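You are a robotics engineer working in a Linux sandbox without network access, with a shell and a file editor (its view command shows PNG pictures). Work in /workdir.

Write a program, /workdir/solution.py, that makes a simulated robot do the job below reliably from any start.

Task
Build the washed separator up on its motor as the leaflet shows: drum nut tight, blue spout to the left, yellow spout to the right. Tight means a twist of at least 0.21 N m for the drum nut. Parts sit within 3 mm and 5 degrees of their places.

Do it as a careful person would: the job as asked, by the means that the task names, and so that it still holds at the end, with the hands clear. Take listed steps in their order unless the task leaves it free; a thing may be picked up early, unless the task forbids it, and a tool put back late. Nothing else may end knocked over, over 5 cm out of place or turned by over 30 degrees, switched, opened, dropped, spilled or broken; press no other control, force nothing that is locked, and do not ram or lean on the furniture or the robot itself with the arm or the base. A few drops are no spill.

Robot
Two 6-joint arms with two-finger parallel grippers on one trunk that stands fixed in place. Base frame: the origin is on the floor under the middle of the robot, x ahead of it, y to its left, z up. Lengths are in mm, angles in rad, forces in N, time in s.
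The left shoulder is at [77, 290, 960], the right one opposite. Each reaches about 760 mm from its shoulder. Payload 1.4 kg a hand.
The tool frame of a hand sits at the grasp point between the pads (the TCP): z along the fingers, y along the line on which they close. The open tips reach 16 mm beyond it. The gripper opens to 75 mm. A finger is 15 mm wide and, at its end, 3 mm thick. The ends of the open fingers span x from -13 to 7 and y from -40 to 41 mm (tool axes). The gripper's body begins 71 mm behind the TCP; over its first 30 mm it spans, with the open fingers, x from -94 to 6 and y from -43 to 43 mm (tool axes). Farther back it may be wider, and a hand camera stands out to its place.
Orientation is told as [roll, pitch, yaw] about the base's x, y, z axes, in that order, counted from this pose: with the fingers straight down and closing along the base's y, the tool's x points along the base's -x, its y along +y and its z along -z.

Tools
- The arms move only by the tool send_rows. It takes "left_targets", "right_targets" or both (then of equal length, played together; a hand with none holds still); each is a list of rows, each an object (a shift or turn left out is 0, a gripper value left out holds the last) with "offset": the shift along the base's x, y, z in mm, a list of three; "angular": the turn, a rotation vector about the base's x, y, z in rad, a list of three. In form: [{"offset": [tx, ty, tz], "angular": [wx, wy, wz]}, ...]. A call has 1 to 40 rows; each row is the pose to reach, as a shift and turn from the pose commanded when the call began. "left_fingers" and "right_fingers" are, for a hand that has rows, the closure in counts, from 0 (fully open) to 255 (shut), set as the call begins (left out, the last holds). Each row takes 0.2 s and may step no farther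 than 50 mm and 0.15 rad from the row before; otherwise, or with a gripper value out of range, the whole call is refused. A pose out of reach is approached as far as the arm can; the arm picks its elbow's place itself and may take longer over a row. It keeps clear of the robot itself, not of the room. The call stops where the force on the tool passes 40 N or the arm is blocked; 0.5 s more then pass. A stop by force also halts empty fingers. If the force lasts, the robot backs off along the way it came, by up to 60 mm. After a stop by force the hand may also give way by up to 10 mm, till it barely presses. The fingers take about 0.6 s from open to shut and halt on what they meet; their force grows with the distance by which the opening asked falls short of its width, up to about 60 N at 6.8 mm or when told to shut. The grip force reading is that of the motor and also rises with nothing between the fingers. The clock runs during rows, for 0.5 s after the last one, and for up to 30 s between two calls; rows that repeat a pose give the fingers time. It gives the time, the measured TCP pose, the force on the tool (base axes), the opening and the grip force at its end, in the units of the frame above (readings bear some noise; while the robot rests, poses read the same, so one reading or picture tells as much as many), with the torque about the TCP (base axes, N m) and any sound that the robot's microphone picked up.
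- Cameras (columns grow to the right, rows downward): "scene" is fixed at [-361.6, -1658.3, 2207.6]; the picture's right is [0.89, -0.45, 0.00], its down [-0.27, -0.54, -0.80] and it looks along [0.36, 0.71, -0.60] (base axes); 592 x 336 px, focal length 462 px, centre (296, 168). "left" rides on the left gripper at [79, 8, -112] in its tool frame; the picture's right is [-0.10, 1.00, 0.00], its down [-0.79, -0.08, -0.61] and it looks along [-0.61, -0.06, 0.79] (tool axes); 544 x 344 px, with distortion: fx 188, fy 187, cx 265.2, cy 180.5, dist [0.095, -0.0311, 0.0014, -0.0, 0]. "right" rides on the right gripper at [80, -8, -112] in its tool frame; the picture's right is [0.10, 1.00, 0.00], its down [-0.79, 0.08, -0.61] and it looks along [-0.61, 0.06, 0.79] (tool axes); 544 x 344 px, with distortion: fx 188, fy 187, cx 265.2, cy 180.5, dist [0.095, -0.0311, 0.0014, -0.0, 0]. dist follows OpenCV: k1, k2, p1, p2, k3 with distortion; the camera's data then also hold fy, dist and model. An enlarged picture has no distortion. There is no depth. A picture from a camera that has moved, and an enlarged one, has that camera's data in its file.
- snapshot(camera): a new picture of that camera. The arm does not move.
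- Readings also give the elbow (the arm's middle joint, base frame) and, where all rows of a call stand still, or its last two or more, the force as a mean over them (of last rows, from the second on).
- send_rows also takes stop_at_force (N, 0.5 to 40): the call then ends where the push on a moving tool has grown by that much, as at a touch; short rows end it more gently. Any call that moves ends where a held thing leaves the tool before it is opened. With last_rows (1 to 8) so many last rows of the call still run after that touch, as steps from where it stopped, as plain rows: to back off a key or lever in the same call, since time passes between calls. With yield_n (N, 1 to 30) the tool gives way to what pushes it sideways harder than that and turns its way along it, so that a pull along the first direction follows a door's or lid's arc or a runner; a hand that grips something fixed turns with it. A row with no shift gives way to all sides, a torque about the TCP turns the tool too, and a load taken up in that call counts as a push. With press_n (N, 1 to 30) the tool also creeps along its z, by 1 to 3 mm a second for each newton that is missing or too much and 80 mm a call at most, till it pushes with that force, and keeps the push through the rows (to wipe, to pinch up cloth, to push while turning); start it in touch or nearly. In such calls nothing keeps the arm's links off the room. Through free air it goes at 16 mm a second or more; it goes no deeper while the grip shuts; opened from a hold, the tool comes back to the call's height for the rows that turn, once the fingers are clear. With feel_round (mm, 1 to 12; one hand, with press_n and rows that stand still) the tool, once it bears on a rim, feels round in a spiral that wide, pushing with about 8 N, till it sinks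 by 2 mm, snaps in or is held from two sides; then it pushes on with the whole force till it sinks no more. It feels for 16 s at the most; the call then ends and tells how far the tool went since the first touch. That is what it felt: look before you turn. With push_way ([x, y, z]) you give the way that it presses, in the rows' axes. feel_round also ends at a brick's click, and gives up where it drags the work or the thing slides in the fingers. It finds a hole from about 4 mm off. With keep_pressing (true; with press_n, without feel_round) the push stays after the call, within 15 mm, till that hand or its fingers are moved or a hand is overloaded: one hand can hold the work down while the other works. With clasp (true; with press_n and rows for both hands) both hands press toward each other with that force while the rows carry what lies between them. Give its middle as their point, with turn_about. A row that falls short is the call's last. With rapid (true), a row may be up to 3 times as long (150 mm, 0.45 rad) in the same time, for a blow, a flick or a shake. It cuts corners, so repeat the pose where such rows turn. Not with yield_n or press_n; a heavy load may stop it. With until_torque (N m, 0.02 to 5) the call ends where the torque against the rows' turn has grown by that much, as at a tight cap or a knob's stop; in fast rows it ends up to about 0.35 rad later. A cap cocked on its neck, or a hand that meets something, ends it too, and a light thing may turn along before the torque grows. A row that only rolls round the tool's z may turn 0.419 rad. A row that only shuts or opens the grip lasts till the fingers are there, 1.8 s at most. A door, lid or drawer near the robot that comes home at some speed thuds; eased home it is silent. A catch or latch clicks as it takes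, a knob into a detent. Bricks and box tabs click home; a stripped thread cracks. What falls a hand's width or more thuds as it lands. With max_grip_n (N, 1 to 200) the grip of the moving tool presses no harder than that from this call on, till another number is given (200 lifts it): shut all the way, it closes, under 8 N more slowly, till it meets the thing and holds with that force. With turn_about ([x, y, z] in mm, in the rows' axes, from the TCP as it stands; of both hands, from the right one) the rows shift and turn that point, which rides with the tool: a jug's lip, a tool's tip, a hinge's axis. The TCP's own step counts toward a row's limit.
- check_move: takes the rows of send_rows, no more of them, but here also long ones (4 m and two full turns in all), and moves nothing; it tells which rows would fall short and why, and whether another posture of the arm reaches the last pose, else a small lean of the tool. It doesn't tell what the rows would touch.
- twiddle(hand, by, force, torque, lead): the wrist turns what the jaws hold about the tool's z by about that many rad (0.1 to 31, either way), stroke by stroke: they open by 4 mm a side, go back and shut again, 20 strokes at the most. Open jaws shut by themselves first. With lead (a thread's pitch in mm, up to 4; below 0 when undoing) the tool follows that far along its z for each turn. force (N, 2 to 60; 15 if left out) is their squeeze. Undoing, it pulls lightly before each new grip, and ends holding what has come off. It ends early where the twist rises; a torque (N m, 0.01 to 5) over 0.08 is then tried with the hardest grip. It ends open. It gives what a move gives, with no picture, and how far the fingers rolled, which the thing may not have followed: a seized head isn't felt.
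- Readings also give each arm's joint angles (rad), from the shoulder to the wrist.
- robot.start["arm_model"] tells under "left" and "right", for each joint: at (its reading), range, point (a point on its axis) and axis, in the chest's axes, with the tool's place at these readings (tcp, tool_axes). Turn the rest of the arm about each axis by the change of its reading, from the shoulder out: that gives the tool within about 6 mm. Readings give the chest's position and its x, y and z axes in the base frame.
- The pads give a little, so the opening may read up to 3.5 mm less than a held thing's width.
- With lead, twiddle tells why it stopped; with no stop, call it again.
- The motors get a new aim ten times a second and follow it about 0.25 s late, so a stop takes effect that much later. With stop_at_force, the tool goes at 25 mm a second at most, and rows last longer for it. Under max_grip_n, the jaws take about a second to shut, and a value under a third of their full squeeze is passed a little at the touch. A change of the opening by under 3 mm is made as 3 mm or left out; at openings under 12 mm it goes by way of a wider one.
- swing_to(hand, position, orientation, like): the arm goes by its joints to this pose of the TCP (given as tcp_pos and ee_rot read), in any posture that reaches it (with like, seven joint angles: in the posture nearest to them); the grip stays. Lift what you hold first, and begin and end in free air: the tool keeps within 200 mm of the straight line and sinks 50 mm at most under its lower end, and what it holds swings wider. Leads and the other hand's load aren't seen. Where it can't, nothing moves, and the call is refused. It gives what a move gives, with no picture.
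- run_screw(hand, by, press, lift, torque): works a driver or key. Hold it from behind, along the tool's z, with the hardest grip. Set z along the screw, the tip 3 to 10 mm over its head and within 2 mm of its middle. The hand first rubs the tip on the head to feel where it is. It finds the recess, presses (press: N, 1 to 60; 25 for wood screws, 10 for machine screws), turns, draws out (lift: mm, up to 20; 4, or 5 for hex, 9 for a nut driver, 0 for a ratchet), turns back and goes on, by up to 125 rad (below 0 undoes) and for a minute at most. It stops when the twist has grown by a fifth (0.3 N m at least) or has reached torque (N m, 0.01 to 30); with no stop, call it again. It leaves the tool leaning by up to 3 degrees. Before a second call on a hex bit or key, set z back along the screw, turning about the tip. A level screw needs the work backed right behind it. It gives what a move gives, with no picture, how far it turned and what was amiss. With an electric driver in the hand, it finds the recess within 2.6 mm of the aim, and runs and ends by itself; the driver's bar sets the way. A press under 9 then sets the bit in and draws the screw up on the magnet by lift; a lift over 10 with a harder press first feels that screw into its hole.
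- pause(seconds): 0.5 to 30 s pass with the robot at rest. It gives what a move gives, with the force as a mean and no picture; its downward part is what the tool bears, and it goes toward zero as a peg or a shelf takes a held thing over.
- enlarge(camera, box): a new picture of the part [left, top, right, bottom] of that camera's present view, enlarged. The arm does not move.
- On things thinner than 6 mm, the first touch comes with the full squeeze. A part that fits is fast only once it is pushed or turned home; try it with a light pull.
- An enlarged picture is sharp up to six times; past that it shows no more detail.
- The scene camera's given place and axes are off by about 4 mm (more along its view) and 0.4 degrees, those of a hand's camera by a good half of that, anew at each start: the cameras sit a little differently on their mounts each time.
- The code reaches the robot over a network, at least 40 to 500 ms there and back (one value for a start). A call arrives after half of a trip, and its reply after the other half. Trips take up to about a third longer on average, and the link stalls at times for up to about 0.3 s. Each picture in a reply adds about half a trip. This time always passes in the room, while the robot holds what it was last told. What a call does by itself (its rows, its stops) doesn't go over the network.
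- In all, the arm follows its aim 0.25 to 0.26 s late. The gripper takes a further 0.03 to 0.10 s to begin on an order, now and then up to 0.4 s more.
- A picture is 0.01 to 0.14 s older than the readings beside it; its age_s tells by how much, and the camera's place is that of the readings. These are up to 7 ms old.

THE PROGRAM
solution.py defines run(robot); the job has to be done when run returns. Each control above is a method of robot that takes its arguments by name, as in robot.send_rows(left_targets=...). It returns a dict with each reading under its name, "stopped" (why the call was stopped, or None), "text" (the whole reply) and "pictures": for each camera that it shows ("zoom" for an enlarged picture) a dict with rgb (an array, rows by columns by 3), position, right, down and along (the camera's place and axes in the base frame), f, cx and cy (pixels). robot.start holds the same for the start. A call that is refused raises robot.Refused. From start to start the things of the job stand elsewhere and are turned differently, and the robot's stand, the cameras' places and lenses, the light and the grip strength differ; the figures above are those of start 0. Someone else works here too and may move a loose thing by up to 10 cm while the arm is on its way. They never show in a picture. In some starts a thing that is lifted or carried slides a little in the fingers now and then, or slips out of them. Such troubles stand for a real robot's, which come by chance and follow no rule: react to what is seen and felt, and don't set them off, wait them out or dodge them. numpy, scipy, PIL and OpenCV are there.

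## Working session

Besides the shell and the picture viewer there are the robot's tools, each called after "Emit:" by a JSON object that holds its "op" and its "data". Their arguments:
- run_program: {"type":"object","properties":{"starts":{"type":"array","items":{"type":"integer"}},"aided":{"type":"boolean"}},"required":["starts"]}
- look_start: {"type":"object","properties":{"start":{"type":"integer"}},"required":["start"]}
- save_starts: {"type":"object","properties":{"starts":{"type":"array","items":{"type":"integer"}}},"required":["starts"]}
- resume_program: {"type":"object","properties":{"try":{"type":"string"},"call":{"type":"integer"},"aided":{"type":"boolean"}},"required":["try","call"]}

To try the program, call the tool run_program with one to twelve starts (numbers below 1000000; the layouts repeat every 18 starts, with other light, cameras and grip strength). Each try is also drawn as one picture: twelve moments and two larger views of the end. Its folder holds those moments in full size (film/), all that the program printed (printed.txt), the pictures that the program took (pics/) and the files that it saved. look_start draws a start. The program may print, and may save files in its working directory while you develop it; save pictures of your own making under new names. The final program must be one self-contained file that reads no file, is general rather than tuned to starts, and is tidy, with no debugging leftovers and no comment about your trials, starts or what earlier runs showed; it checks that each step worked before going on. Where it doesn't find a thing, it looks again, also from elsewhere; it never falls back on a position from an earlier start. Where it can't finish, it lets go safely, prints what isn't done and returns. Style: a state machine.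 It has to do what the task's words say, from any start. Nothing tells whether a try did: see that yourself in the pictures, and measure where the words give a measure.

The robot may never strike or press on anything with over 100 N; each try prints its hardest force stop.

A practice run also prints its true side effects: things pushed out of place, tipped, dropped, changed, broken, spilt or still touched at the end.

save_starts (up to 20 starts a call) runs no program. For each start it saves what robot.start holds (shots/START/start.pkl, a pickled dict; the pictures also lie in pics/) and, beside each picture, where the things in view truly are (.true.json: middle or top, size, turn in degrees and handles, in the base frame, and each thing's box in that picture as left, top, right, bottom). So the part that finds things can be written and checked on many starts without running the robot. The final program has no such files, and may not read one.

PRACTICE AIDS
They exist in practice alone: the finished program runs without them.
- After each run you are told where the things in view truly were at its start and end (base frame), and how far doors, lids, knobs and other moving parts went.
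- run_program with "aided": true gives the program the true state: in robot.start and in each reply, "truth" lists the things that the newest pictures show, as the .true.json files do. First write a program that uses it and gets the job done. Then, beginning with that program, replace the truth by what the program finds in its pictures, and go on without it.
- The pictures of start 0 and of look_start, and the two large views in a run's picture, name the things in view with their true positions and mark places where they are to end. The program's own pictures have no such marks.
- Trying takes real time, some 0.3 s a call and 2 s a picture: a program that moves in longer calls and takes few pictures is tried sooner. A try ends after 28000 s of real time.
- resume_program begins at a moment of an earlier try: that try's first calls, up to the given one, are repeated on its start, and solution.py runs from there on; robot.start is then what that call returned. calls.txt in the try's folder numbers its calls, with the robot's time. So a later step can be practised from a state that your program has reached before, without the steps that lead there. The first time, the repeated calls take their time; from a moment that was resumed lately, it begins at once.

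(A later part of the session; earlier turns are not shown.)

```bash
cd /workdir; cat src/g_job.py
```

```text
# ---------------------------------------------------------------- the job

class Job:
    """The state machine. Each state is a method that returns the name of the next one."""
    MOST_STEPS = 500
    MOST_TROUBLES = 6
    LEEWAY = np.array([5, 4, 6 * DEG, 2.4 * DEG])
    BEARING = 4.5
    TWISTS = (0.2, 0.42, 0.42)

    def __init__(self, robot):
        self.robot = robot
        self.calibration, self.arms = make_arms(robot)
        self.scene = Scene(self.calibration, self.arms)
        self.eyes = Eyes(self.scene)
        self.state, self.steps = 'survey', 0
        self.part = self.scene.motor
        self.plan = self.arm = self.goal = self.strokes = None

    def step(self):
        self.steps += 1
        try:
            self.state = getattr(self, self.state)()
        except (Trouble, self.robot.Refused) as trouble:
            print('Trouble in state %s: %s' % (self.state, trouble))
            log('TROUBLE', trouble)
            self.part.troubles += 1
            self.state = 'recover' if self.part.troubles < self.MOST_TROUBLES else 'give_up'
        if self.state and self.steps > self.MOST_STEPS:
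            self.state = 'give_up'

    # ------------------------------------------------------------ helpers

    def seat_of(self, part):
        motor = self.scene.motor.body
        return Body(part.kind.shape, motor.point(part.seat) + part.off_axis,
                    motor.rot @ about(2, part.kind.tube.heading if part.kind.tube else 0))

    def held(self):
        """Where the part in the hand is now."""
        pos, rot = self.arm.pose()
        return Body(self.part.kind.shape, pos + rot @ self.part.hold[0], rot @ self.part.hold[1])

    def note_hold(self, body):
        pos, rot = self.arm.pose()
        self.part.hold = rot.T @ (body.pos - pos), rot.T @ body.rot

    def holding(self):
        width = self.part.kind.grip.width
        return max(width - 5, 0.8) < self.arm.opening < width + 3

    def check_hold(self):
        if not self.holding():
            raise Trouble('the %s is not in the hand' % self.part.kind.name)

    def hand_for(self, lift, rot):
        """The hand's pose, near this attitude, that holds the part upright so high over its goal."""
        offset, turned = self.part.hold
        rot = swing(rot @ turned[:, 2], UP) @ rot
        if self.part.kind.tube:
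            rot = about(2, bearing(self.goal.rot[:, 0]) - bearing(rot @ turned[:, 0])) @ rot
        return self.goal.pos + lift * UP - rot @ offset, rot

    def over_motor(self, pos):
        return norm((pos - self.scene.motor.body.pos) * FLAT) < 45

    def fit_stack(self, view, others, leeway=3.0):
        bodies = [self.scene.motor.body] + [part.body for part in self.scene.parts if part.placed]
        return match(view, Body(Stack(bodies), bodies[0].pos), (leeway, leeway, leeway, 0.002 * leeway), others)

    def bearer(self):
        """The topmost of the wide rings that are built so far."""
        return ([self.scene.motor] + [part for part in self.scene.parts if part.placed and part.kind.shape.radius > 50])[-1]

    def stack_points(self):
        return frame_points(self.bearer().body, 6)[:24]

    # ------------------------------------------------------------ finding and taking a part

    def survey(self):
        self.eyes.survey()
        return 'choose'

    def choose(self):
        self.eyes.learn()
        waiting = [part for part in self.scene.parts if not part.placed]
        if not waiting:
            return 'finish'
        self.part, self.arm = waiting[0], None
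        if self.part.body is None:
            return 'search'
        self.plan = Plan(self.scene, self.part, self.seat_of(self.part))
        self.arm, self.goal = self.plan.arm, self.plan.goal
        return 'approach'

    def search(self):
        self.eyes.search(self.part)
        if self.part.body is None:
            raise Trouble('the %s is not to be seen' % self.part.kind.name)
        return 'choose'

    def approach(self):
        """Comes down over the part in stages, and makes sure at each that it is still there."""
        arm, part, kind, rot = self.arm, self.part, self.part.kind, self.plan.take_rot
        for stage, above in enumerate(Plan.STAND_OFF):
            pos = kind.grip.hand_place(part.body.pos, rot, self.plan.side) + (kind.depth() + above) * UP
            if stage:
                arm.move(pos, rot, 90)
            else:
                self.eyes.travel(arm, pos, rot, kind.grip.opening)
            view, fit = self.eyes.examine(arm, part.body, (2.5, 2.5, 1.5, 0.015) if stage else (5, 5, 2.5, 0.02), part)
            if fit.support < 0.55:
                part.forget(part.body.pos)
                raise Trouble('the %s is not where it was' % kind.name)
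            if not stage and part.landmark is not None and norm(fit.pos - part.body.pos) < 8:
                self.calibration.add(arm.name, view, fit, part.landmark, part.height)
            part.body.pos = fit.pos
            turned = kind.tube.turn_in(view, part.body, self.scene.bodies(part), 0.5) if kind.tube else None
            part.body.rot = part.body.rot @ about(2, turned or 0)
        return 'grasp'

    def grasp(self):
        arm, part, kind, rot = self.arm, self.part, self.part.kind, self.plan.take_rot
        pos = kind.grip.hand_place(part.body.pos, rot, self.plan.side)
        if arm.move(pos, rot, 40):
            raise Trouble('the hand met something on its way to the %s' % kind.name)
        arm.settle(pos, (1.5, 1.5, 1.2))
        self.note_hold(part.body)
        offset, turned = part.hold
        offset[1] = -self.plan.side * kind.grip.offset * np.cos(kind.grip.flare) - kind.grip.height * turned[1, 2]
        arm.grip(0, kind.grip.force)
        self.check_hold()
        arm.bear(kind.weight, part.body.pos)
        part.forget(part.body.pos)
        arm.move(pos + self.plan.lift * UP, rot, 50)
        self.check_hold()
        return 'carry'

    # ------------------------------------------------------------ putting it in its place

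    def carry(self):
        kind = self.part.kind
        lift = kind.clear + Plan.HOVER - self.part.seat if self.plan.final else 35
        self.eyes.travel(self.arm, *self.hand_for(lift, self.plan.put_rot), part=self.part)
        self.check_hold()
        return 'align'

    def align(self):
        """Measures, in one picture, how the part sits in the hand and where its seat is."""
        arm, part, kind = self.arm, self.part, self.part.kind
        points = [frame_points(self.held(), 10)] + [self.stack_points()] * self.plan.final
        if kind.tube:
            points.append(carried(kind.tube.spheres, self.held().pos, self.held().rot)[:, :3])
        view = arm.look(np.vstack(points))
        pos, rot = arm.pose()
        guess, pads = self.held(), pos + rot @ kind.grip.pad
        fit = match_held(view, guess, pads)
        log('   held', kind.name, round(fit.support, 2), rot.T @ (fit.pos - guess.pos), np.degrees(fit.rot[:2, 2]))
        if fit.support < 0.5:
            raise Trouble('the %s is not to be seen in the hand' % kind.name)
        if kind.tube:
            swung = bearing(fit.point(kind.grip.height) - pads) - bearing(guess.point(kind.grip.height) - pads)
            turned = kind.tube.turn_in(view, fit, [], 0.5)
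            log('   tube', turned and turned / DEG, wrap(swung) / DEG)
            fit.rot = fit.rot @ about(2, swung if turned is None else turned)
        self.note_hold(fit)
        arm.bear(kind.weight, fit.pos)
        if self.plan.final:
            stack = self.fit_stack(view, [fit])
            if stack.support < 0.5:
                raise Trouble('the separator does not look as it should')
            self.goal.pos = stack.point(kind.mouth) + (part.seat - kind.mouth) * UP + self.bearer().off_axis
        return 'insert' if self.plan.final else 'set_down'

    def insert(self):
        arm, part, kind = self.arm, self.part, self.part.kind
        rot = self.hand_for(0, self.plan.put_rot)[1]
        mouth = kind.mouth - part.seat
        for lift, tolerance in ((kind.clear - part.seat, (2.5, 2.5, 3)), (mouth + 6, (1, 1, 2.5))):
            pos, rot = self.hand_for(lift, rot)
            arm.move(pos, rot, 60)
            arm.settle(pos, tolerance)
            self.check_hold()
        log('   at mouth', arm.pose()[0] - pos)
        for lift in ([mouth - 8] if mouth > kind.drop + 10 else []) + [kind.drop - 2]:
            pos, rot = self.hand_for(lift, rot)
            arm.move(pos, rot, 30)
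            log('   inserted', lift, arm.pose()[0] - pos)
            for radius in (3, 5.5, 8, 10):
                if (arm.pose()[0] - pos)[2] > 4.5:
                    arm.circle(pos, rot, radius)
                    log('   felt', lift, arm.pose()[0] - pos)
            self.check_hold()
            if (arm.pose()[0] - pos)[2] > 4.5:
                raise Trouble('the %s does not go home' % kind.name)
        return 'centre' if kind.play and norm(self.bearer().off_axis) > 0.7 else 'release'

    def centre(self):
        """Shifts the part within its play toward the motor's axis, so that the rings' play does not add up."""
        kind = self.part.kind
        pos, rot = self.hand_for(kind.drop - 2, self.plan.put_rot)
        pos -= (1.6 if kind.shape.radius > 50 else 0.6) * self.bearer().off_axis
        self.arm.move(pos + 4 * UP, rot, 15)
        self.arm.move(pos, rot, 15)
        log('   centred', self.bearer().off_axis, self.arm.pose()[0] - pos)
        return 'release'

    def set_down(self):
        pos, rot = self.hand_for(8, self.plan.put_rot)
        self.arm.move(pos, rot, 60)
        self.arm.move(pos - 12 * UP, rot, 20)
        return 'release'

    def release(self):
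        arm, part, kind = self.arm, self.part, self.part.kind
        arm.grip(kind.grip.opening)
        part.hold, part.body = None, self.goal
        arm.bear(0, part.body.pos)
        pos, rot = arm.pose()
        arm.move(pos + self.plan.retreat() * UP, rot, 60)
        return 'check'

    def check(self):
        """Sees whether the part sits where it should; if not, it is taken again from where it is."""
        arm, part, kind = self.arm, self.part, self.part.kind
        seat = part.seat + (kind is NUT) * NUT.drop
        if self.plan.final:
            part.body.pos = self.goal.pos + (seat - part.seat) * UP
        points = [frame_points(part.body, 10)] + [self.stack_points()] * self.plan.final
        if kind.tube:
            points.append(carried(kind.tube.spheres, part.body.pos, part.body.rot)[:, :3])
        view = arm.look(np.vstack(points))
        fit = match(view, part.body, (2, 2, 2.5, 0.03), self.scene.bodies(part))
        if fit.support < 0.45:
            part.forget(part.body.pos)
            raise Trouble('the %s is not in its place' % kind.name)
        miss = fit.pos - self.fit_stack(view, [fit]).point(seat) - self.bearer().off_axis if self.plan.final else None
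        part.body = Body(kind.shape, fit.pos, part.body.rot)
        turned = self.eyes.sight_tube(part, view) if kind.tube else 0.0
        part.body.rot = part.body.rot @ about(2, turned)
        if not self.plan.final:
            part.height, part.landmark = 0, self.calibration.new_landmark(fit.pos)
            return 'choose'
        log('   sits', kind.name, miss, round(lean(fit.rot) / DEG, 1), round(turned / DEG, 1), round(fit.support, 2), round(fit.count))
        faults = np.abs([norm(miss * FLAT), miss[2], lean(fit.rot), turned]) / self.LEEWAY
        if faults.max() > 1 + 0.2 * part.troubles:
            raise Trouble('the %s does not sit right' % kind.name)
        if kind is NUT:
            return 'hold_drum'
        part.off_axis = self.bearer().off_axis + unit(miss * FLAT) * min(norm(miss * FLAT), kind.play)
        part.body, part.placed = self.seat_of(part), True
        return 'choose'

    # ------------------------------------------------------------ tightening the nut

    def hold_drum(self):
        """One hand takes the drum by its cover, the other comes over the nut."""
        cover = next(part for part in self.scene.parts if part.kind is COVER)
        strokes = Strokes(self.scene, cover, self.part)
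        log('   strokes', strokes.holder.name, np.array([strokes.hold_yaw, strokes.hold_pitch, strokes.pitch, strokes.start, strokes.end]) / DEG)
        holder, self.arm = strokes.holder, strokes.turner
        self.eyes.travel(holder, *strokes.holder_pose(2), Arm.WIDEST)
        self.strokes = strokes
        for stage in (1, 0):
            view = holder.look(np.vstack([frame_points(cover.body, 25), frame_points(self.part.body, 10)]))
            stack = self.fit_stack(view, [self.part.body], 4)
            if stack.support < 0.5:
                raise Trouble('the drum does not look as it should')
            cover.body.pos = stack.point(cover.seat)
            pos, rot = strokes.holder_pose(stage)
            holder.move(pos, rot, 30)
            holder.settle(pos, (1.5, 1.5, 2))
        holder.grip(0, DRUM_GRIP.force)
        if abs(holder.opening - DRUM_GRIP.width + 1) > 3:
            raise Trouble('the drum is not in the hand')
        holder.press(self.BEARING)
        self.eyes.go(self.arm, self.arm.joints(*strokes.turner_pose(strokes.start, 28)), TURNING_GRIP.opening)
        self.sight_nut()
        self.arm.move(*strokes.turner_pose(strokes.start), 40)
        self.turned, self.twists, self.misses = 0.0, list(self.TWISTS), 0
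        return 'turn_nut'

    def sight_nut(self):
        """Finds the nut's seat anew with the turning hand's camera, and tells how high over it the nut is."""
        nut, strokes = self.part, self.strokes
        view = self.arm.look(np.vstack([frame_points(nut.body, 10), self.stack_points()]))
        fit, stack = match(view, nut.body, (2.5, 2.5, 4, 0.03)), self.fit_stack(view, [nut.body], 2)
        log('   nut', fit.pos - stack.point(nut.seat), [(t['name'], t['yaw'], t['foot_top_z'][0], t['tilt']) for t in self.robot.truth or [] if t['name'] in ('drum base', 'drum cover', 'drum nut')])
        if fit.support < 0.5:
            raise Trouble('the drum nut is not to be seen on the drum')
        if stack.support > 0.45:
            strokes.seat = stack.point(nut.seat)
        nut.body.pos, strokes.seat[:2] = fit.pos, fit.pos[:2]
        return fit.pos[2] - strokes.seat[2]

    def turn_nut(self):
        """One stroke. The twists are asked for in turn, and each counts when the stroke ends on it."""
        arm, strokes = self.arm, self.strokes
        running = len(self.twists) == len(self.TWISTS)
        arm.settle(strokes.turner_pose(strokes.start)[0], (3, 3, 1.5))
        arm.grip(0, TURNING_GRIP.force)
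        on_nut, stopped = -3.5 < arm.opening - TURNING_GRIP.width < -0.4, None
        if on_nut:
            yaws = np.linspace(strokes.start, strokes.end, 50)
            stopped = arm.trace(*strokes.turner_pose(yaws, -0.5), 200, pace=1.12 if running else 0.6,
                                until_torque=self.twists[0])
            on_nut = -3.5 < arm.opening - TURNING_GRIP.width < -0.4
        too_low = arm.opening > TURNING_GRIP.width - 1
        arm.grip(TURNING_GRIP.opening)
        strokes.holder.press(self.BEARING)
        reached = strokes.start - wrap(strokes.start - bearing(arm.pose()[1][:, 1]) + np.pi / 2)
        self.turned += strokes.start - reached
        self.part.body.pos[2] = max(self.part.body.pos[2] - (strokes.start - reached) / (2 * np.pi) * THREAD_LEAD,
                                    strokes.seat[2])
        arm.trace(*strokes.turner_pose(np.linspace(reached, strokes.start, 50)), 200, pace=1.12)
        if not on_nut:
            self.misses += 1
            strokes.seat[2] += 1.5 if too_low else -1.5
        elif stopped and 'torque' in stopped:
            if running and self.sight_nut() > 3.5:
                self.misses += 1
            else:
                self.twists.pop(0)
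        elif not running:
            self.twists = [0.8 * twist for twist in self.twists]
        if not self.twists:
            return 'leave_drum'
        if self.misses > 5 or self.turned > 2 * np.pi * 15 / THREAD_LEAD or self.twists[-1] < 0.24:
            raise Trouble('the drum nut does not get tight')
        return 'turn_nut'

    def leave_drum(self):
        self.let_drum_go()
        self.part.body, self.part.placed = self.seat_of(self.part), True
        return 'choose'

    def let_drum_go(self):
        strokes, self.strokes = self.strokes, None
        holder, turner = strokes.holder, strokes.turner
        pos, rot = turner.pose()
        if norm(pos - strokes.seat) < 40:
            turner.grip(TURNING_GRIP.opening)
            turner.move(pos + 28 * UP, rot, 50)
        self.eyes.rest(turner)
        holder.press(0)
        holder.grip(Arm.WIDEST)
        for stage in (1, 2):
            holder.move(*strokes.holder_pose(stage), 40)

    # ------------------------------------------------------------ setbacks and the end

    def recover(self):
        """Gets the hands free after a setback, and picks the job up where it stands."""
        arm, part = self.arm, self.part
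        if part.kind is MOTOR:
            return 'survey'
        if self.strokes:
            self.let_drum_go()
            return 'hold_drum'
        if arm is None:
            return 'choose'
        if part.hold is not None:
            pos = self.held().pos
            if self.holding():
                clear = self.calibration.table + (part.kind.clear + Plan.HOVER if self.over_motor(pos) else 60)
                self.eyes.rise(arm, clear - pos[2], part)
                return 'carry'
            part.hold = None
            arm.bear(0, pos)
            if self.over_motor(pos) and self.plan.final:
                return 'release'
            part.forget(pos)
        elif arm.opening < part.kind.grip.opening - 3:
            arm.grip(part.kind.grip.opening)
        self.eyes.rise(arm, part.kind.depth() + 20)
        return 'choose'

    def put_away(self):
        """Stands the part that is in the hand on a free spot of the table."""
        arm, part = self.arm, self.part
        pos, rot = arm.pose()
        self.eyes.rise(arm, self.calibration.table + part.kind.clear + Plan.HOVER - self.held().pos[2], part)
        for spot in self.scene.free_spots(part):
            heading = about(2, bearing(spot - arm.foot) - bearing(pos - arm.foot))
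            self.goal = Body(part.kind.shape, spot, heading @ about(2, bearing(self.held().rot[:, 0])))
            places = [self.hand_for(lift, heading @ rot) for lift in (35, 8)]
            if all(joint_room(arm.joints(*place)) > 0.03
                   and self.scene.clearances(arm, arm.joints(*place)[None], arm.opening, part)[0] > 3 for place in places):
                self.eyes.travel(arm, *places[0], part=part)
                break
        pos, rot = arm.pose()
        arm.move(pos - (self.held().pos[2] - self.calibration.table + 4) * UP, rot, 25, stop_at_force=8)

    def give_up(self):
        """Lets go safely and tells what is left."""
        steps = []
        if self.strokes:
            steps = [self.let_drum_go]
        elif self.part.hold is not None:
            steps = [self.put_away, lambda: self.arm.grip(self.part.kind.grip.opening),
                     lambda: self.eyes.rise(self.arm, self.part.kind.depth() + 20)]
        for step in steps + [self.withdraw]:
            try:
                step()
            except (Trouble, self.robot.Refused) as trouble:
                print('Trouble while letting go: %s' % trouble)
        left = [part.kind.name for part in self.scene.parts if not part.placed]
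        print('Not done: %s.' % (', '.join(left) or 'the last check'))
        return None

    def withdraw(self):
        for arm in self.arms.values():
            self.eyes.rest(arm)

    def finish(self):
        self.withdraw()
        print('The separator is built.')
        return None
```

```bash
cd /workdir; cat src/a_geo.py src/b_vis.py
```

```text
import cv2
import numpy as np
from scipy.sparse.csgraph import dijkstra
from scipy.spatial import Delaunay
from scipy.spatial.distance import cdist
from scipy.spatial.transform import Rotation

# Lengths are in mm and angles in rad. A hand's attitude is the identity with the fingers straight
# down and the camera on the robot's side; "hand axes" are the base axes carried along with it.
HANDS = ('left', 'right')
UP = np.array([0., 0., 1.])
FLAT = np.array([1., 1., 0.])
LEVEL = np.eye(3)
DEG = np.pi / 180


class Trouble(Exception):
    """A step did not work."""


def norm(v):
    return np.linalg.norm(v, axis=-1)


def unit(v):
    return v / (norm(v)[..., None] + 1e-12)


def wrap(angle):
    return (angle + np.pi) % (2 * np.pi) - np.pi


def bearing(v):
    return np.arctan2(v[..., 1], v[..., 0])


def about(axis, angle):
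    """Rotation matrices about the x, y or z axis (0, 1, 2)."""
    angle = np.asarray(angle, float)
    i, j = (axis + 1) % 3, (axis + 2) % 3
    m = np.zeros(angle.shape + (3, 3))
    m[..., axis, axis] = 1
    m[..., i, i] = m[..., j, j] = np.cos(angle)
    m[..., j, i] = np.sin(angle)
    m[..., i, j] = -m[..., j, i]
    return m


def turn(vector):
    vector = np.asarray(vector, float)
    return Rotation.from_rotvec(vector.reshape(-1, 3)).as_matrix().reshape(vector.shape + (3,))


def turn_vector(matrix):
    return Rotation.from_matrix(matrix).as_rotvec()


def swing(a, b):
    """The shortest rotation from direction a to direction b."""
    axis = np.cross(a, b)
    return turn(unit(axis) * np.arctan2(norm(axis), np.dot(a, b)))


def apply(matrix, v):
    return (matrix @ np.asarray(v, float)[..., None])[..., 0]


def inverse(matrix):
    return np.swapaxes(matrix, -1, -2)


def attitude(yaw, pitch):
    """Fingers leaning by pitch from straight down toward the bearing yaw, jaws level."""
    return about(2, yaw) @ about(1, -np.asarray(pitch, float))


def lean(rot):
    return np.arccos(np.clip(rot[2, 2], -1, 1))


# ---------------------------------------------------------------- the arms' kinematics

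UPPER_ARM = np.array([0., 0., 264.])
FOREARM = np.array([245., 0., 60.])
SHOULDER = np.array([20., 0., 0.])
WRIST = np.array([0., 0., -74.])
TOOL = np.array([-44., 0., -166.3])
JOINT_LOW = np.array([-2.0, -1.0, 0.55, -1.53, -1.53, -2.05])
JOINT_HIGH = np.array([2.0, 2.05, 2.75, 1.53, 1.53, 2.05])
LINK_MASS = (1.24, 0.85, 0.46, 0.35, 0.8)


def chain(q):
    """TCP, attitude, joint points and joint axes, from the foot of the arm."""
    q = np.moveaxis(q, -1, 0)
    plane = about(2, q[0])
    shoulder = apply(plane, SHOULDER)
    elbow = shoulder + apply(plane @ about(1, q[1]), UPPER_ARM)
    cuff = elbow + apply(plane @ about(1, q[1] + q[2] - np.pi / 2), FOREARM)
    pitched = plane @ about(1, q[1] + q[2] + q[3] - np.pi)
    wrist = cuff + apply(pitched, WRIST)
    rot = pitched @ about(0, q[4]) @ about(2, q[5])
    side = plane[..., 1]
    return (wrist + apply(rot, TOOL), rot, [0 * shoulder, shoulder, elbow, cuff, wrist, wrist],
            [plane[..., 2], side, side, side, pitched[..., 0], rot[..., 2]])


def joints_for(pos, rot):
    """The elbow-up joint angles for a pose; a pose out of reach gives a stretched elbow."""
    wrist = pos - apply(rot, TOOL)
    yaw = bearing(wrist)
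    back = about(2, -yaw)
    m = back @ rot
    pitch = np.arctan2(m[..., 0, 2], m[..., 2, 2])
    cuff = apply(back, wrist) - apply(about(1, pitch), WRIST) - SHOULDER
    a, b = norm(UPPER_ARM), norm(FOREARM)
    bend = np.arccos(np.clip((norm(cuff) ** 2 - a * a - b * b) / (2 * a * b), -1, 1))
    lift = np.arctan2(cuff[..., 0], cuff[..., 2]) - np.arctan2(b * np.sin(bend), a + b * np.cos(bend))
    elbow = bend + np.arctan2(FOREARM[2], FOREARM[0])
    return np.stack([yaw, lift, elbow, pitch + np.pi - lift - elbow,
                     -np.arcsin(np.clip(m[..., 1, 2], -1, 1)),
                     np.arctan2(m[..., 1, 0], m[..., 1, 1])], -1)


def joint_room(q):
    return np.minimum(q - JOINT_LOW, JOINT_HIGH - q).min(-1)


def gravity_torques(q):
    _, rot, p, axes = chain(q)
    centres = [(p[1] + p[2]) / 2, (p[2] + p[3]) / 2, 0.4 * p[3] + 0.6 * p[4] + 30 * axes[4], p[4],
               p[4] + apply(rot, [-8, 0, -70])]
    torques = np.zeros(q.shape)
    for j in range(1, 6):
        arm = sum(m * (c - p[j]) for m, c in zip(LINK_MASS[j - 1:], centres[j - 1:]))
        torques[..., j] = 9.81e-3 * (arm[..., 0] * axes[j][..., 1] - arm[..., 1] * axes[j][..., 0])
    return torques


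# How a real arm departs from its readings. Each error has a usual value and a spread.
ZERO, GIVE, FOOT_TILT, FOOT_SHIFT, CAMERA_SHIFT, CAMERA_TURN = (
    slice(0, 6), slice(6, 12), slice(12, 15), slice(15, 18), slice(18, 21), slice(21, 24))
USUAL = np.r_[np.zeros(6), np.array([0, .04, 0, .45, .7, 0]) * DEG, np.zeros(12)]
SPREAD = np.r_[np.array([.6, 1, 1.2, 3.5, 1.5, 2.5, 0, .03, .08, .3, .4, 0, .5, .9, 0]) * DEG,
               12, 3, 2.5, 1.4, 1.4, 1.4, np.full(3, .2 * DEG)]
PLAY_BY_MOTION = np.array([.1, 0, 0, 0, .03, .03]) * DEG
PLAY_BY_WEIGHT = np.array([0, 0, 0, .06, .06, .06]) * DEG


def joint_errors(errors, torques, slack):
    return (errors[..., ZERO] + errors[..., GIVE] * torques
            + PLAY_BY_WEIGHT * np.tanh(torques / 0.03) - PLAY_BY_MOTION * slack)


def true_pose(errors, q, torques, slack):
    """Where the hand really is, from the nominal foot, at the read joint angles q."""
    pos, rot, _, _ = chain(q + joint_errors(errors, torques, slack))
    tilt = turn(errors[..., FOOT_TILT])
    return apply(tilt, pos) + errors[..., FOOT_SHIFT], tilt @ rot


# ---------------------------------------------------------------- round parts and how they look

# Hue and its tolerance in degrees, then the ranges of saturation and of brightness.
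COLOURS = {'red': (3, 11, 0.6, 1, 0.1, 1), 'orange': (23, 12, 0.52, 1, 0.2, 1), 'yellow': (45, 14, 0.56, 1, 0.15, 1),
           'green': (128, 25, 0.45, 1, 0.08, 1), 'blue': (215, 18, 0.48, 1, 0.07, 1),
           'brass': (38, 16, 0.3, 0.9, 0.18, 1), 'pale': (0, 180, 0, 0.42, 0.25, 1), 'black': (0, 180, 0, 1, 0, 0.24)}


class Shape:
    """A solid of revolution standing on z = 0.

    profile: its (r, z) outline. rims: circles that show as edges, (r, z, side, weight), where
    side 1 means brighter inside the circle and -1 outside; a fifth number is the radius of a bead
    along the circle, whose outer (or, below 0, inner) contour shows. flanks: (r, z, r, z, weight) cones
    whose contour shows. patches: (r, z) circles that have the part's colour. rough: how far its
    true edges stray from these.
    """
    CELL = 0.25
    BORDER = 45

    def __init__(self, profile, colour=None, rims=(), flanks=(), patches=(), rough=0.2):
        self.colour, self.rough = colour, rough
        self.profile = np.array(profile, float)
        self.rims = np.array([(*rim, 0)[:5] for rim in rims], float)
        self.flanks = np.array(flanks, float).reshape(-1, 5)
        self.patches = np.array(patches, float).reshape(-1, 2)
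        self.radius, self.top = self.profile.max(0)
        self.bottom = self.profile[:, 1].min()
        self.corner = np.array([0, self.bottom - self.BORDER])
        size = (np.array([self.radius, self.top]) + self.BORDER - self.corner) / self.CELL
        air = np.ones(size[::-1].astype(int), np.uint8)
        cv2.fillPoly(air, [np.rint((self.profile - self.corner) / self.CELL).astype(np.int32)], 0)
        self.distances = cv2.distanceTransform(air, cv2.DIST_L2, 5) * self.CELL

    def distance(self, points):
        """How far the points are from the solid: 0 inside it."""
        row = np.rint((points[..., 2] - self.corner[1]) / self.CELL).astype(int)
        col = np.rint(np.hypot(points[..., 0], points[..., 1]) / self.CELL).astype(int)
        rows, cols = self.distances.shape
        i, j = np.clip(row, 0, rows - 1), np.minimum(col, cols - 1)
        return self.distances[i, j] + self.CELL * np.maximum(abs(row - i), col - j)

    def hides(self, points, eye):
        """Which points this solid hides from the eye (both in its own frame)."""
        ray = unit(eye - points)
        a = norm(ray[:, :2]) ** 2 + 1e-9
        b = (points[:, :2] * ray[:, :2]).sum(1)
        root = np.sqrt(np.maximum(b * b - a * (norm(points[:, :2]) ** 2 - self.radius ** 2), 0))
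        rise = np.where(abs(ray[:, 2]) < 1e-6, 1e-6, ray[:, 2])
        slab = (np.array([[self.bottom], [self.top]]) - points[:, 2]) / rise
        near = np.maximum(np.maximum((-b - root) / a, slab.min(0)), 1.5)
        far = np.minimum(np.minimum((root - b) / a, slab.max(0)), norm(eye - points))
        hidden = np.zeros(len(points), bool)
        k = far > near
        if not k.any():
            return hidden
        depth = near[k, None] + (far - near)[k, None] * np.linspace(0, 1, 70)
        hidden[k] = (self.distance(points[k, None] + depth[..., None] * ray[k, None]) == 0).any(1)
        return hidden

    def edges(self, eye, gap):
        """Points of the edges that the eye sees: rows of point, tangent, side and weight."""
        rows = []
        for r, z, side, weight, bead in self.rims:
            a = np.linspace(0, 2 * np.pi, int(np.clip(2 * np.pi * r / gap, 12, 170)), endpoint=False)
            c, s, one = np.cos(a), np.sin(a), np.ones(len(a))
            points, tangents = np.c_[r * c, r * s, z * one], np.c_[-s, c, 0 * one]
            points += bead * unit(np.cross(tangents, eye - points))
            rows.append(np.c_[points, tangents, side * one, weight * one])
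        for r1, z1, r2, z2, weight in self.flanks:
            k = (r1 + (r2 - r1) * (eye[2] - z1) / (z2 - z1)) / (norm(eye[:2]) + 1e-6)
            for a in bearing(eye) + np.arccos(k) * np.array([1, -1]) if abs(k) < 0.9 else ():
                low, high = apply(about(2, a), [[r1, 0, z1], [r2, 0, z2]])
                t = np.linspace(0.1, 0.9, int(np.clip(norm(high - low) / gap, 2, 50)))[:, None]
                rows.append(np.c_[low + t * (high - low), unit(high - low) + 0 * t, 0 * t, weight + 0 * t])
        rows = np.vstack(rows)
        level = abs(rows[:, 5:6]) < 1e-6
        lifted = rows[:, :3] + np.where(level, 0, 0.6) * unit(rows[:, :3] * FLAT)
        return rows[~self.hides(lifted, eye)]

    def skin(self, eye):
        """Points of the coloured patches that the eye sees."""
        a = np.linspace(0, 2 * np.pi, 14, endpoint=False)
        points = np.vstack([np.c_[r * np.cos(a), r * np.sin(a), z + 0 * a] for r, z in self.patches])
        return points[~self.hides(points, eye)]


class Body:
    """A shape at a place."""

    def __init__(self, shape, pos, rot=LEVEL):
        self.shape, self.pos, self.rot = shape, np.array(pos, float), rot

    def local(self, points):
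        return (points - self.pos) @ self.rot

    def point(self, height):
        return self.pos + height * self.rot[:, 2]

    def hides(self, points, eye):
        return self.shape.hides(self.local(points), self.local(eye))


class Stack:
    """Upright bodies on one axis, as one shape that stands where the first does."""

    def __init__(self, bodies):
        self.bodies = [Body(body.shape, body.pos - bodies[0].pos) for body in bodies]
        self.colour, self.skin, self.rough = bodies[0].shape.colour, bodies[0].shape.skin, 0.6

    def edges(self, eye, gap):
        rows = []
        for body in self.bodies:
            own = body.shape.edges(body.local(eye), gap)
            own[:, :3] += body.pos
            for other in self.bodies:
                own = own if other is body else own[~other.hides(own[:, :3], eye)]
            rows.append(own)
        return np.vstack(rows)


def mirrored(points, gap):
    return [(np.array(points, float) + [0, gap / 2, 0]) * [1, side, 1] for side in (1, -1)]


# Convex pieces of a finger (from its pad outward) and of the gripper's body, in hand axes.
FINGER_TIP = [(-7, 0, -16), (-7, 3, -16), (6, 0, -16), (6, 2, -16), (13.5, 0, -6), (26, 0, 12),
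              (26, 3, 12), (-7, 6.5, 12), (-7, 0, 12)]
FINGER_ROOT = [(26, 0, 12), (26, 3, 12), (-7, 6.5, 12), (-7, 0, 12), (-7, 23.5, 47), (-7, 25, 68),
               (-7, 0, 68), (60, 0, 64), (60, 16, 64)]
PALM = [(x, y, z) for x in (-6, 70) for y in (-44, 44) for z in (64, 100)]
FINGER_POINT = np.array([-6., 1.7, -15.5])


class View:
    """A picture with its camera's place."""

    def __init__(self, picture, eye=None, axes=None):
        self.rgb = np.asarray(picture['rgb'])
        self.image = cv2.GaussianBlur(self.rgb.astype(np.float32), (0, 0), 0.7)
        self.size = np.array(self.rgb.shape[1::-1])
        self.focal = np.array([picture['f'], picture.get('fy', picture['f'])], float)
        self.centre = np.array([picture['cx'], picture['cy']]) - 0.5
        self.distortion = picture.get('dist')
        self.eye, self.axes = camera_place(picture) if eye is None else (eye, axes)
        self.hidden = np.zeros(self.rgb.shape[:2], np.uint8)
        self.hidden[[0, 1, -2, -1]] = self.hidden[:, [0, 1, -2, -1]] = 1
        self.maps = {}

    def project(self, points):
        c = (points - self.eye) @ self.axes
        n = c[..., :2] / np.maximum(c[..., 2:], 1.0)
        if self.distortion is not None:
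            k1, k2, p1, p2 = self.distortion[:4]
            x, y = n[..., 0], n[..., 1]
            r = np.minimum(x * x + y * y, 3.2)
            gain = 1 + k1 * r + k2 * r * r
            n = np.stack([x * gain + 2 * p1 * x * y + p2 * (r + 2 * x * x),
                          y * gain + p1 * (r + 2 * y * y) + 2 * p2 * x * y], -1)
        return n * self.focal + self.centre

    def pixel_size(self, point):
        return max((point - self.eye) @ self.axes[:, 2], 40.0) / self.focal[0]

    def at(self, image, pixels):
        """The image's values at the nearest pixels."""
        p = np.clip(pixels + 0.5, 0, self.size - 1).astype(int)
        return image[p[..., 1], p[..., 0]]

    def sees(self, points):
        return self.at(self.hidden, self.project(points)) == 0

    def hide(self, solids, margin):
        """Marks what the convex solids cover, with a margin in pixels."""
        mask = np.zeros_like(self.hidden)
        for points in solids:
            pixels = np.rint(np.clip(self.project(points), -4000, 4000)).astype(np.int32)
            cv2.fillConvexPoly(mask, cv2.convexHull(pixels), 1)
        self.hidden |= cv2.dilate(mask, np.ones((2 * margin + 1,) * 2, np.uint8))

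    def coloured(self, colour):
        if colour not in self.maps:
            hue, tolerance, *ranges = COLOURS[colour]
            h, s, v = cv2.split(cv2.cvtColor(self.image / 255, cv2.COLOR_RGB2HSV))
            self.maps[colour] = ((abs((h - hue + 180) % 360 - 180) <= tolerance) & (self.hidden == 0)
                                 & (s >= ranges[0]) & (s <= ranges[1]) & (v >= ranges[2]) & (v <= ranges[3]))
        return self.maps[colour]

    def colour_share(self, colour, points):
        """The share of the shown points (last axis) that have the colour."""
        pixels = self.project(points)
        shown = (self.at(self.hidden, pixels) == 0).sum(-1)
        return self.at(self.coloured(colour), pixels).sum(-1) / np.maximum(shown, 0.4 * points.shape[-2] + 0.1)

    def edge_share(self, points, tangents, weights, blur):
        """How well lines through the points (last axis) lie on the picture's edges, 0 to 1."""
        pixels = self.project(points)
        angle = 2 * bearing(self.project(points + 0.1 * tangents) - pixels)
        field = self.at(self.edge_map(blur), pixels)
        shown = (self.at(self.hidden, pixels) == 0) @ weights
        return (-(field[..., 0] * np.cos(angle) + field[..., 1] * np.sin(angle)) @ weights
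                / np.maximum(shown, 0.6 * weights.sum() + 1e-6))

    def edge_map(self, blur):
        """Edge strength times the cosine and sine of twice the edge's angle."""
        if blur not in self.maps:
            gx, gy = (cv2.Sobel(self.image, cv2.CV_32F, *d) / 4 for d in ((1, 0), (0, 1)))
            xx, xy, yy = (gx * gx).sum(2), (gx * gy).sum(2), (gy * gy).sum(2)
            strength = np.sqrt(xx + yy) / (self.image.mean(2) + 30)
            gain = strength / (strength + 0.25) / (xx + yy + 1e-3) * (self.hidden == 0)
            self.maps[blur] = cv2.GaussianBlur(np.dstack([(xx - yy) * gain, 2 * xy * gain]), (0, 0), blur)
        return self.maps[blur]

    def nearest_edges(self, pixels, normals, sides, spread):
        """How far along each normal the likeliest edge lies, and how clear it is (0 to 1)."""
        t = np.arange(-int(2.5 * spread) - 2, int(2.5 * spread) + 2.1, 0.5)
        line = pixels[:, None] + t[:, None] * normals[:, None]
        along = 1.5 * normals[:, None, ::-1] * [1, -1]
        colours = sum(cv2.remap(self.image, (line + k * along).astype(np.float32), None, cv2.INTER_LINEAR,
                                borderMode=cv2.BORDER_REPLICATE) for k in (-1, 0, 1)) / 3
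        step = colours[:, 4:] - colours[:, :-4]
        size = norm(step)
        contrast = (size / (colours[:, 2:-2].mean(2) + 30))[:, 1:-1]
        trust = np.where(step.sum(2)[:, 1:-1] * sides[:, None] > 0, 0.3, 1.0)
        peak = (size[:, 1:-1] >= size[:, :-2]) & (size[:, 1:-1] > size[:, 2:]) & (contrast > 0.06)
        merit = peak * trust * contrast / (contrast + 0.25) * np.exp(-0.5 * (t[3:-3] / spread) ** 2)
        n, k = np.arange(len(pixels)), merit.argmax(1)
        a, b, c = size[n, k], size[n, k + 1], size[n, k + 2]
        offset = t[k + 3] + 0.25 * (a - c) / np.minimum(a - 2 * b + c, -1e-6)
        return offset, peak[n, k] * trust[n, k] * contrast[n, k] / (contrast[n, k] + 0.12)


def camera_place(picture):
    axes = np.array([picture['right'], picture['down'], picture['along']], float).T
    return np.array(picture['position'], float), Rotation.from_matrix(axes).as_matrix()


def visible_edges(view, body, others, gap):
    """The body's edge rows (own frame) that no other body hides, a gap of pixels apart."""
    rows = body.shape.edges(body.local(view.eye), gap * view.pixel_size(body.pos))
    for other in others:
        rows = rows[~other.hides(body.pos + rows[:, :3] @ body.rot.T, view.eye)]
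    return rows


def pixels_and_normals(view, body, rows):
    points = body.pos + rows[:, :3] @ body.rot.T
    pixels = view.project(points)
    tangents = unit(view.project(points + 0.1 * rows[:, 3:6] @ body.rot.T) - pixels)
    return points, pixels, tangents[:, ::-1] * [-1, 1]


class Fit(Body):
    """A body drawn onto the edges of a picture, starting from a guess.

    leeway: how far the guess may be off, in x, y, z and in lean. support and colour: the shares
    of its edges and of its skin that the picture bears out.
    The measurement and its covariance are those of the picture alone.
    """

    def __init__(self, view, guess, leeway, others=(), spread=4.0, shift=(0, 0, 0)):
        super().__init__(guess.shape, guess.pos + shift, guess.rot)
        prior = np.diag(1 / np.r_[leeway, leeway[3]] ** 2)
        moved = np.r_[shift, 0., 0.]
        self.support = self.count = self.colour = 0.0
        self.measured, self.covariance = guess, np.diag([1e4, 1e4, 1e4, 1, 1])
        blur = max(1.0, self.shape.rough / view.pixel_size(self.pos))
        for k, width in enumerate(np.geomspace(max(spread, blur), blur, 7)):
            if k % 3 == 0:
                rows = visible_edges(view, self, others, 4)
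            points, pixels, normals = pixels_and_normals(view, self, rows)
            weight = rows[:, 7] * (view.at(view.hidden, pixels) == 0)
            if weight.sum() < 8:
                return
            outward = view.project(points + 0.1 * unit(rows[:, :3] * FLAT) @ self.rot.T) - pixels
            offset, clear = view.nearest_edges(
                pixels, normals, rows[:, 6] * np.sign((outward * normals).sum(1)), width)
            motions = [*np.eye(3), *(np.cross(axis, points - self.pos) for axis in np.eye(3)[:2])]
            slope = np.stack([((view.project(points + 1e-3 * m) - pixels) * normals).sum(1) / 1e-3
                              for m in motions], 1)
            step = np.zeros(5)
            for _ in range(4):
                pull = weight * clear / (1 + ((offset - slope @ step) / (0.6 * width)) ** 2) / width ** 2
                information = slope.T @ (slope * pull[:, None])
                step = np.linalg.solve(information + prior, slope.T @ (pull * offset) - prior @ moved)
            moved += step
            self.pos, self.rot = self.pos + step[:3], turn(np.r_[step[3:], 0]) @ self.rot
        miss = offset - slope @ step
        self.count = weight.sum()
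        self.support = (weight * (clear > 0.25) * (abs(miss) < blur)).sum() / self.count
        skin = self.pos + self.shape.skin(self.local(view.eye)) @ self.rot.T
        for other in others:
            skin = skin[~other.hides(skin, view.eye)]
        self.colour = view.colour_share(self.shape.colour, skin)
        self.covariance = np.linalg.inv(information + np.diag(1 / np.array([40, 40, 40, .2, .2]) ** 2))
        free = self.covariance @ (slope.T @ (pull * miss))
        self.measured = Body(self.shape, self.pos + free[:3], turn(np.r_[free[3:], 0]) @ self.rot)


def grid(reach, step):
    """Shifts that fill the box of the given half sides."""
    axes = [np.arange(-int(r / s), int(r / s) + 1) * s for r, s in zip(reach, np.broadcast_to(step, 3))]
    return np.stack(np.meshgrid(*axes), -1).reshape(-1, 3)


def peaks(places, scores, apart, count):
    """The indices of the best places that lie apart from each other."""
    chosen, scores = [], scores.copy()
    while len(chosen) < count and np.isfinite(scores).any():
        chosen.append(scores.argmax())
        scores[norm(places - places[chosen[-1]]) < apart] = -np.inf
    return chosen


def match(view, guess, leeway, others=()):
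    """Seeks the body round the guess and fits it; the best of a few beginnings wins."""
    leeway = np.array(leeway, float)
    pixel = view.pixel_size(guess.pos)
    along = unit(guess.pos - view.eye)
    across = unit(np.cross(along, view.axes[:, 1]))
    frame = np.array([across, np.cross(along, across)])
    reach = 2.5 * norm(frame * leeway[:3])
    step = max(1.5 * pixel, reach.max() / 14)
    shifts = grid([*reach, 0], step)[:, :2] @ frame
    slack = 1 / norm(along / leeway[:3])
    shifts -= np.outer((shifts / leeway[:3] ** 2) @ along * slack ** 2, along)
    depths = grid([0, 0, 2.5 * slack], 0.035 * norm(guess.pos - view.eye))[:, 2]
    shifts = (shifts + depths[:, None, None] * along).reshape(-1, 3)
    rows = visible_edges(view, guess, others, 4)
    rows = rows[::len(rows) // 140 + 1]
    scores = view.edge_share(guess.pos + shifts[:, None] + rows[:, :3] @ guess.rot.T, rows[:, 3:6] @ guess.rot.T,
                             rows[:, 7], round(step / pixel / 2 + 0.5))
    scores *= np.exp(-0.03 * norm(shifts / leeway[:3]) ** 2)
    fits = [Fit(view, guess, leeway, others, max(3.0, 1.2 * step / pixel), shifts[k])
            for k in peaks(shifts, scores, 2.5 * step, 4) if scores[k] >= 0.65 * scores.max()]
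    return max(fits or [Fit(view, guess, leeway, others)], key=lambda fit: fit.support)


def match_held(view, guess, pivot):
    """Fits a part in the hand. Where it has slid in the pads or swung about them, it is sought
    among random moves, which are drawn ever closer round the best so far."""
    fits = [match(view, guess, (2.5, 2.5, 2.5, 0.06))]
    if fits[0].support < 0.8:
        rows = visible_edges(view, guess, (), 4)
        rows = rows[::len(rows) // 100 + 1]
        points, tangents = guess.pos - pivot + rows[:, :3] @ guess.rot.T, rows[:, 3:6] @ guess.rot.T
        spread, moves, random = np.repeat([5, 0.1], 3), np.zeros((1, 6)), np.random.default_rng(0)
        for scale, count in ((1, 40), (0.4, 20), (0.16, 6)):
            moves = (moves[:, None] + scale * spread * random.normal(size=(len(moves), 6000 // len(moves), 6))).reshape(-1, 6)
            turns = inverse(turn(moves[:, 3:]))
            blur = round(2 * scale / view.pixel_size(guess.pos) + 0.7)
            scores = view.edge_share(pivot + moves[:, None, :3] + points @ turns, tangents @ turns, rows[:, 7], blur)
            moves = moves[peaks(moves / spread, scores * np.exp(-0.015 * norm(moves / spread) ** 2), 0.8, count)]
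        fits += [Fit(view, Body(guess.shape, pivot + move[:3] + turn(move[3:]) @ (guess.pos - pivot),
                                turn(move[3:]) @ guess.rot), (3, 3, 3, 0.06), (), 5) for move in moves]
    fit = max(fits, key=lambda fit: fit.support + 0.08 * (fit is fits[0]))
    fit.rot = swing(guess.rot[:, 2], fit.rot[:, 2]) @ guess.rot
    return fit


def seek(view, shape, places, count):
    """The likeliest of the places for an upright body of this shape, each with its score."""
    places = places[view.sees(places + shape.top / 2 * UP)]
    ray = view.eye - places
    bands = np.rint(np.arctan2(ray[:, 2], norm(ray * FLAT)) / 0.2)
    scores = np.zeros(len(places))
    for band in np.unique(bands):
        k = np.flatnonzero(bands == band)
        distance = np.median(norm(ray[k]))
        eye = distance * np.array([np.cos(0.2 * band), 0, np.sin(0.2 * band)])
        facing = inverse(about(2, bearing(ray[k])))
        share = view.colour_share(shape.colour, places[k, None] + shape.skin(eye) @ facing)
        k, facing, share = k[share > 0.4], facing[share > 0.4], share[share > 0.4]
        rows = shape.edges(eye, 3 * distance / view.focal[0])
        rows = rows[::len(rows) // 90 + 1]
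        scores[k] = share * view.edge_share(places[k, None] + rows[:, :3] @ facing, rows[:, 3:6] @ facing,
                                            rows[:, 7], 1)
    return [(scores[k], places[k]) for k in peaks(places, scores, 0.9 * shape.radius, count) if scores[k] > 0.06]
```

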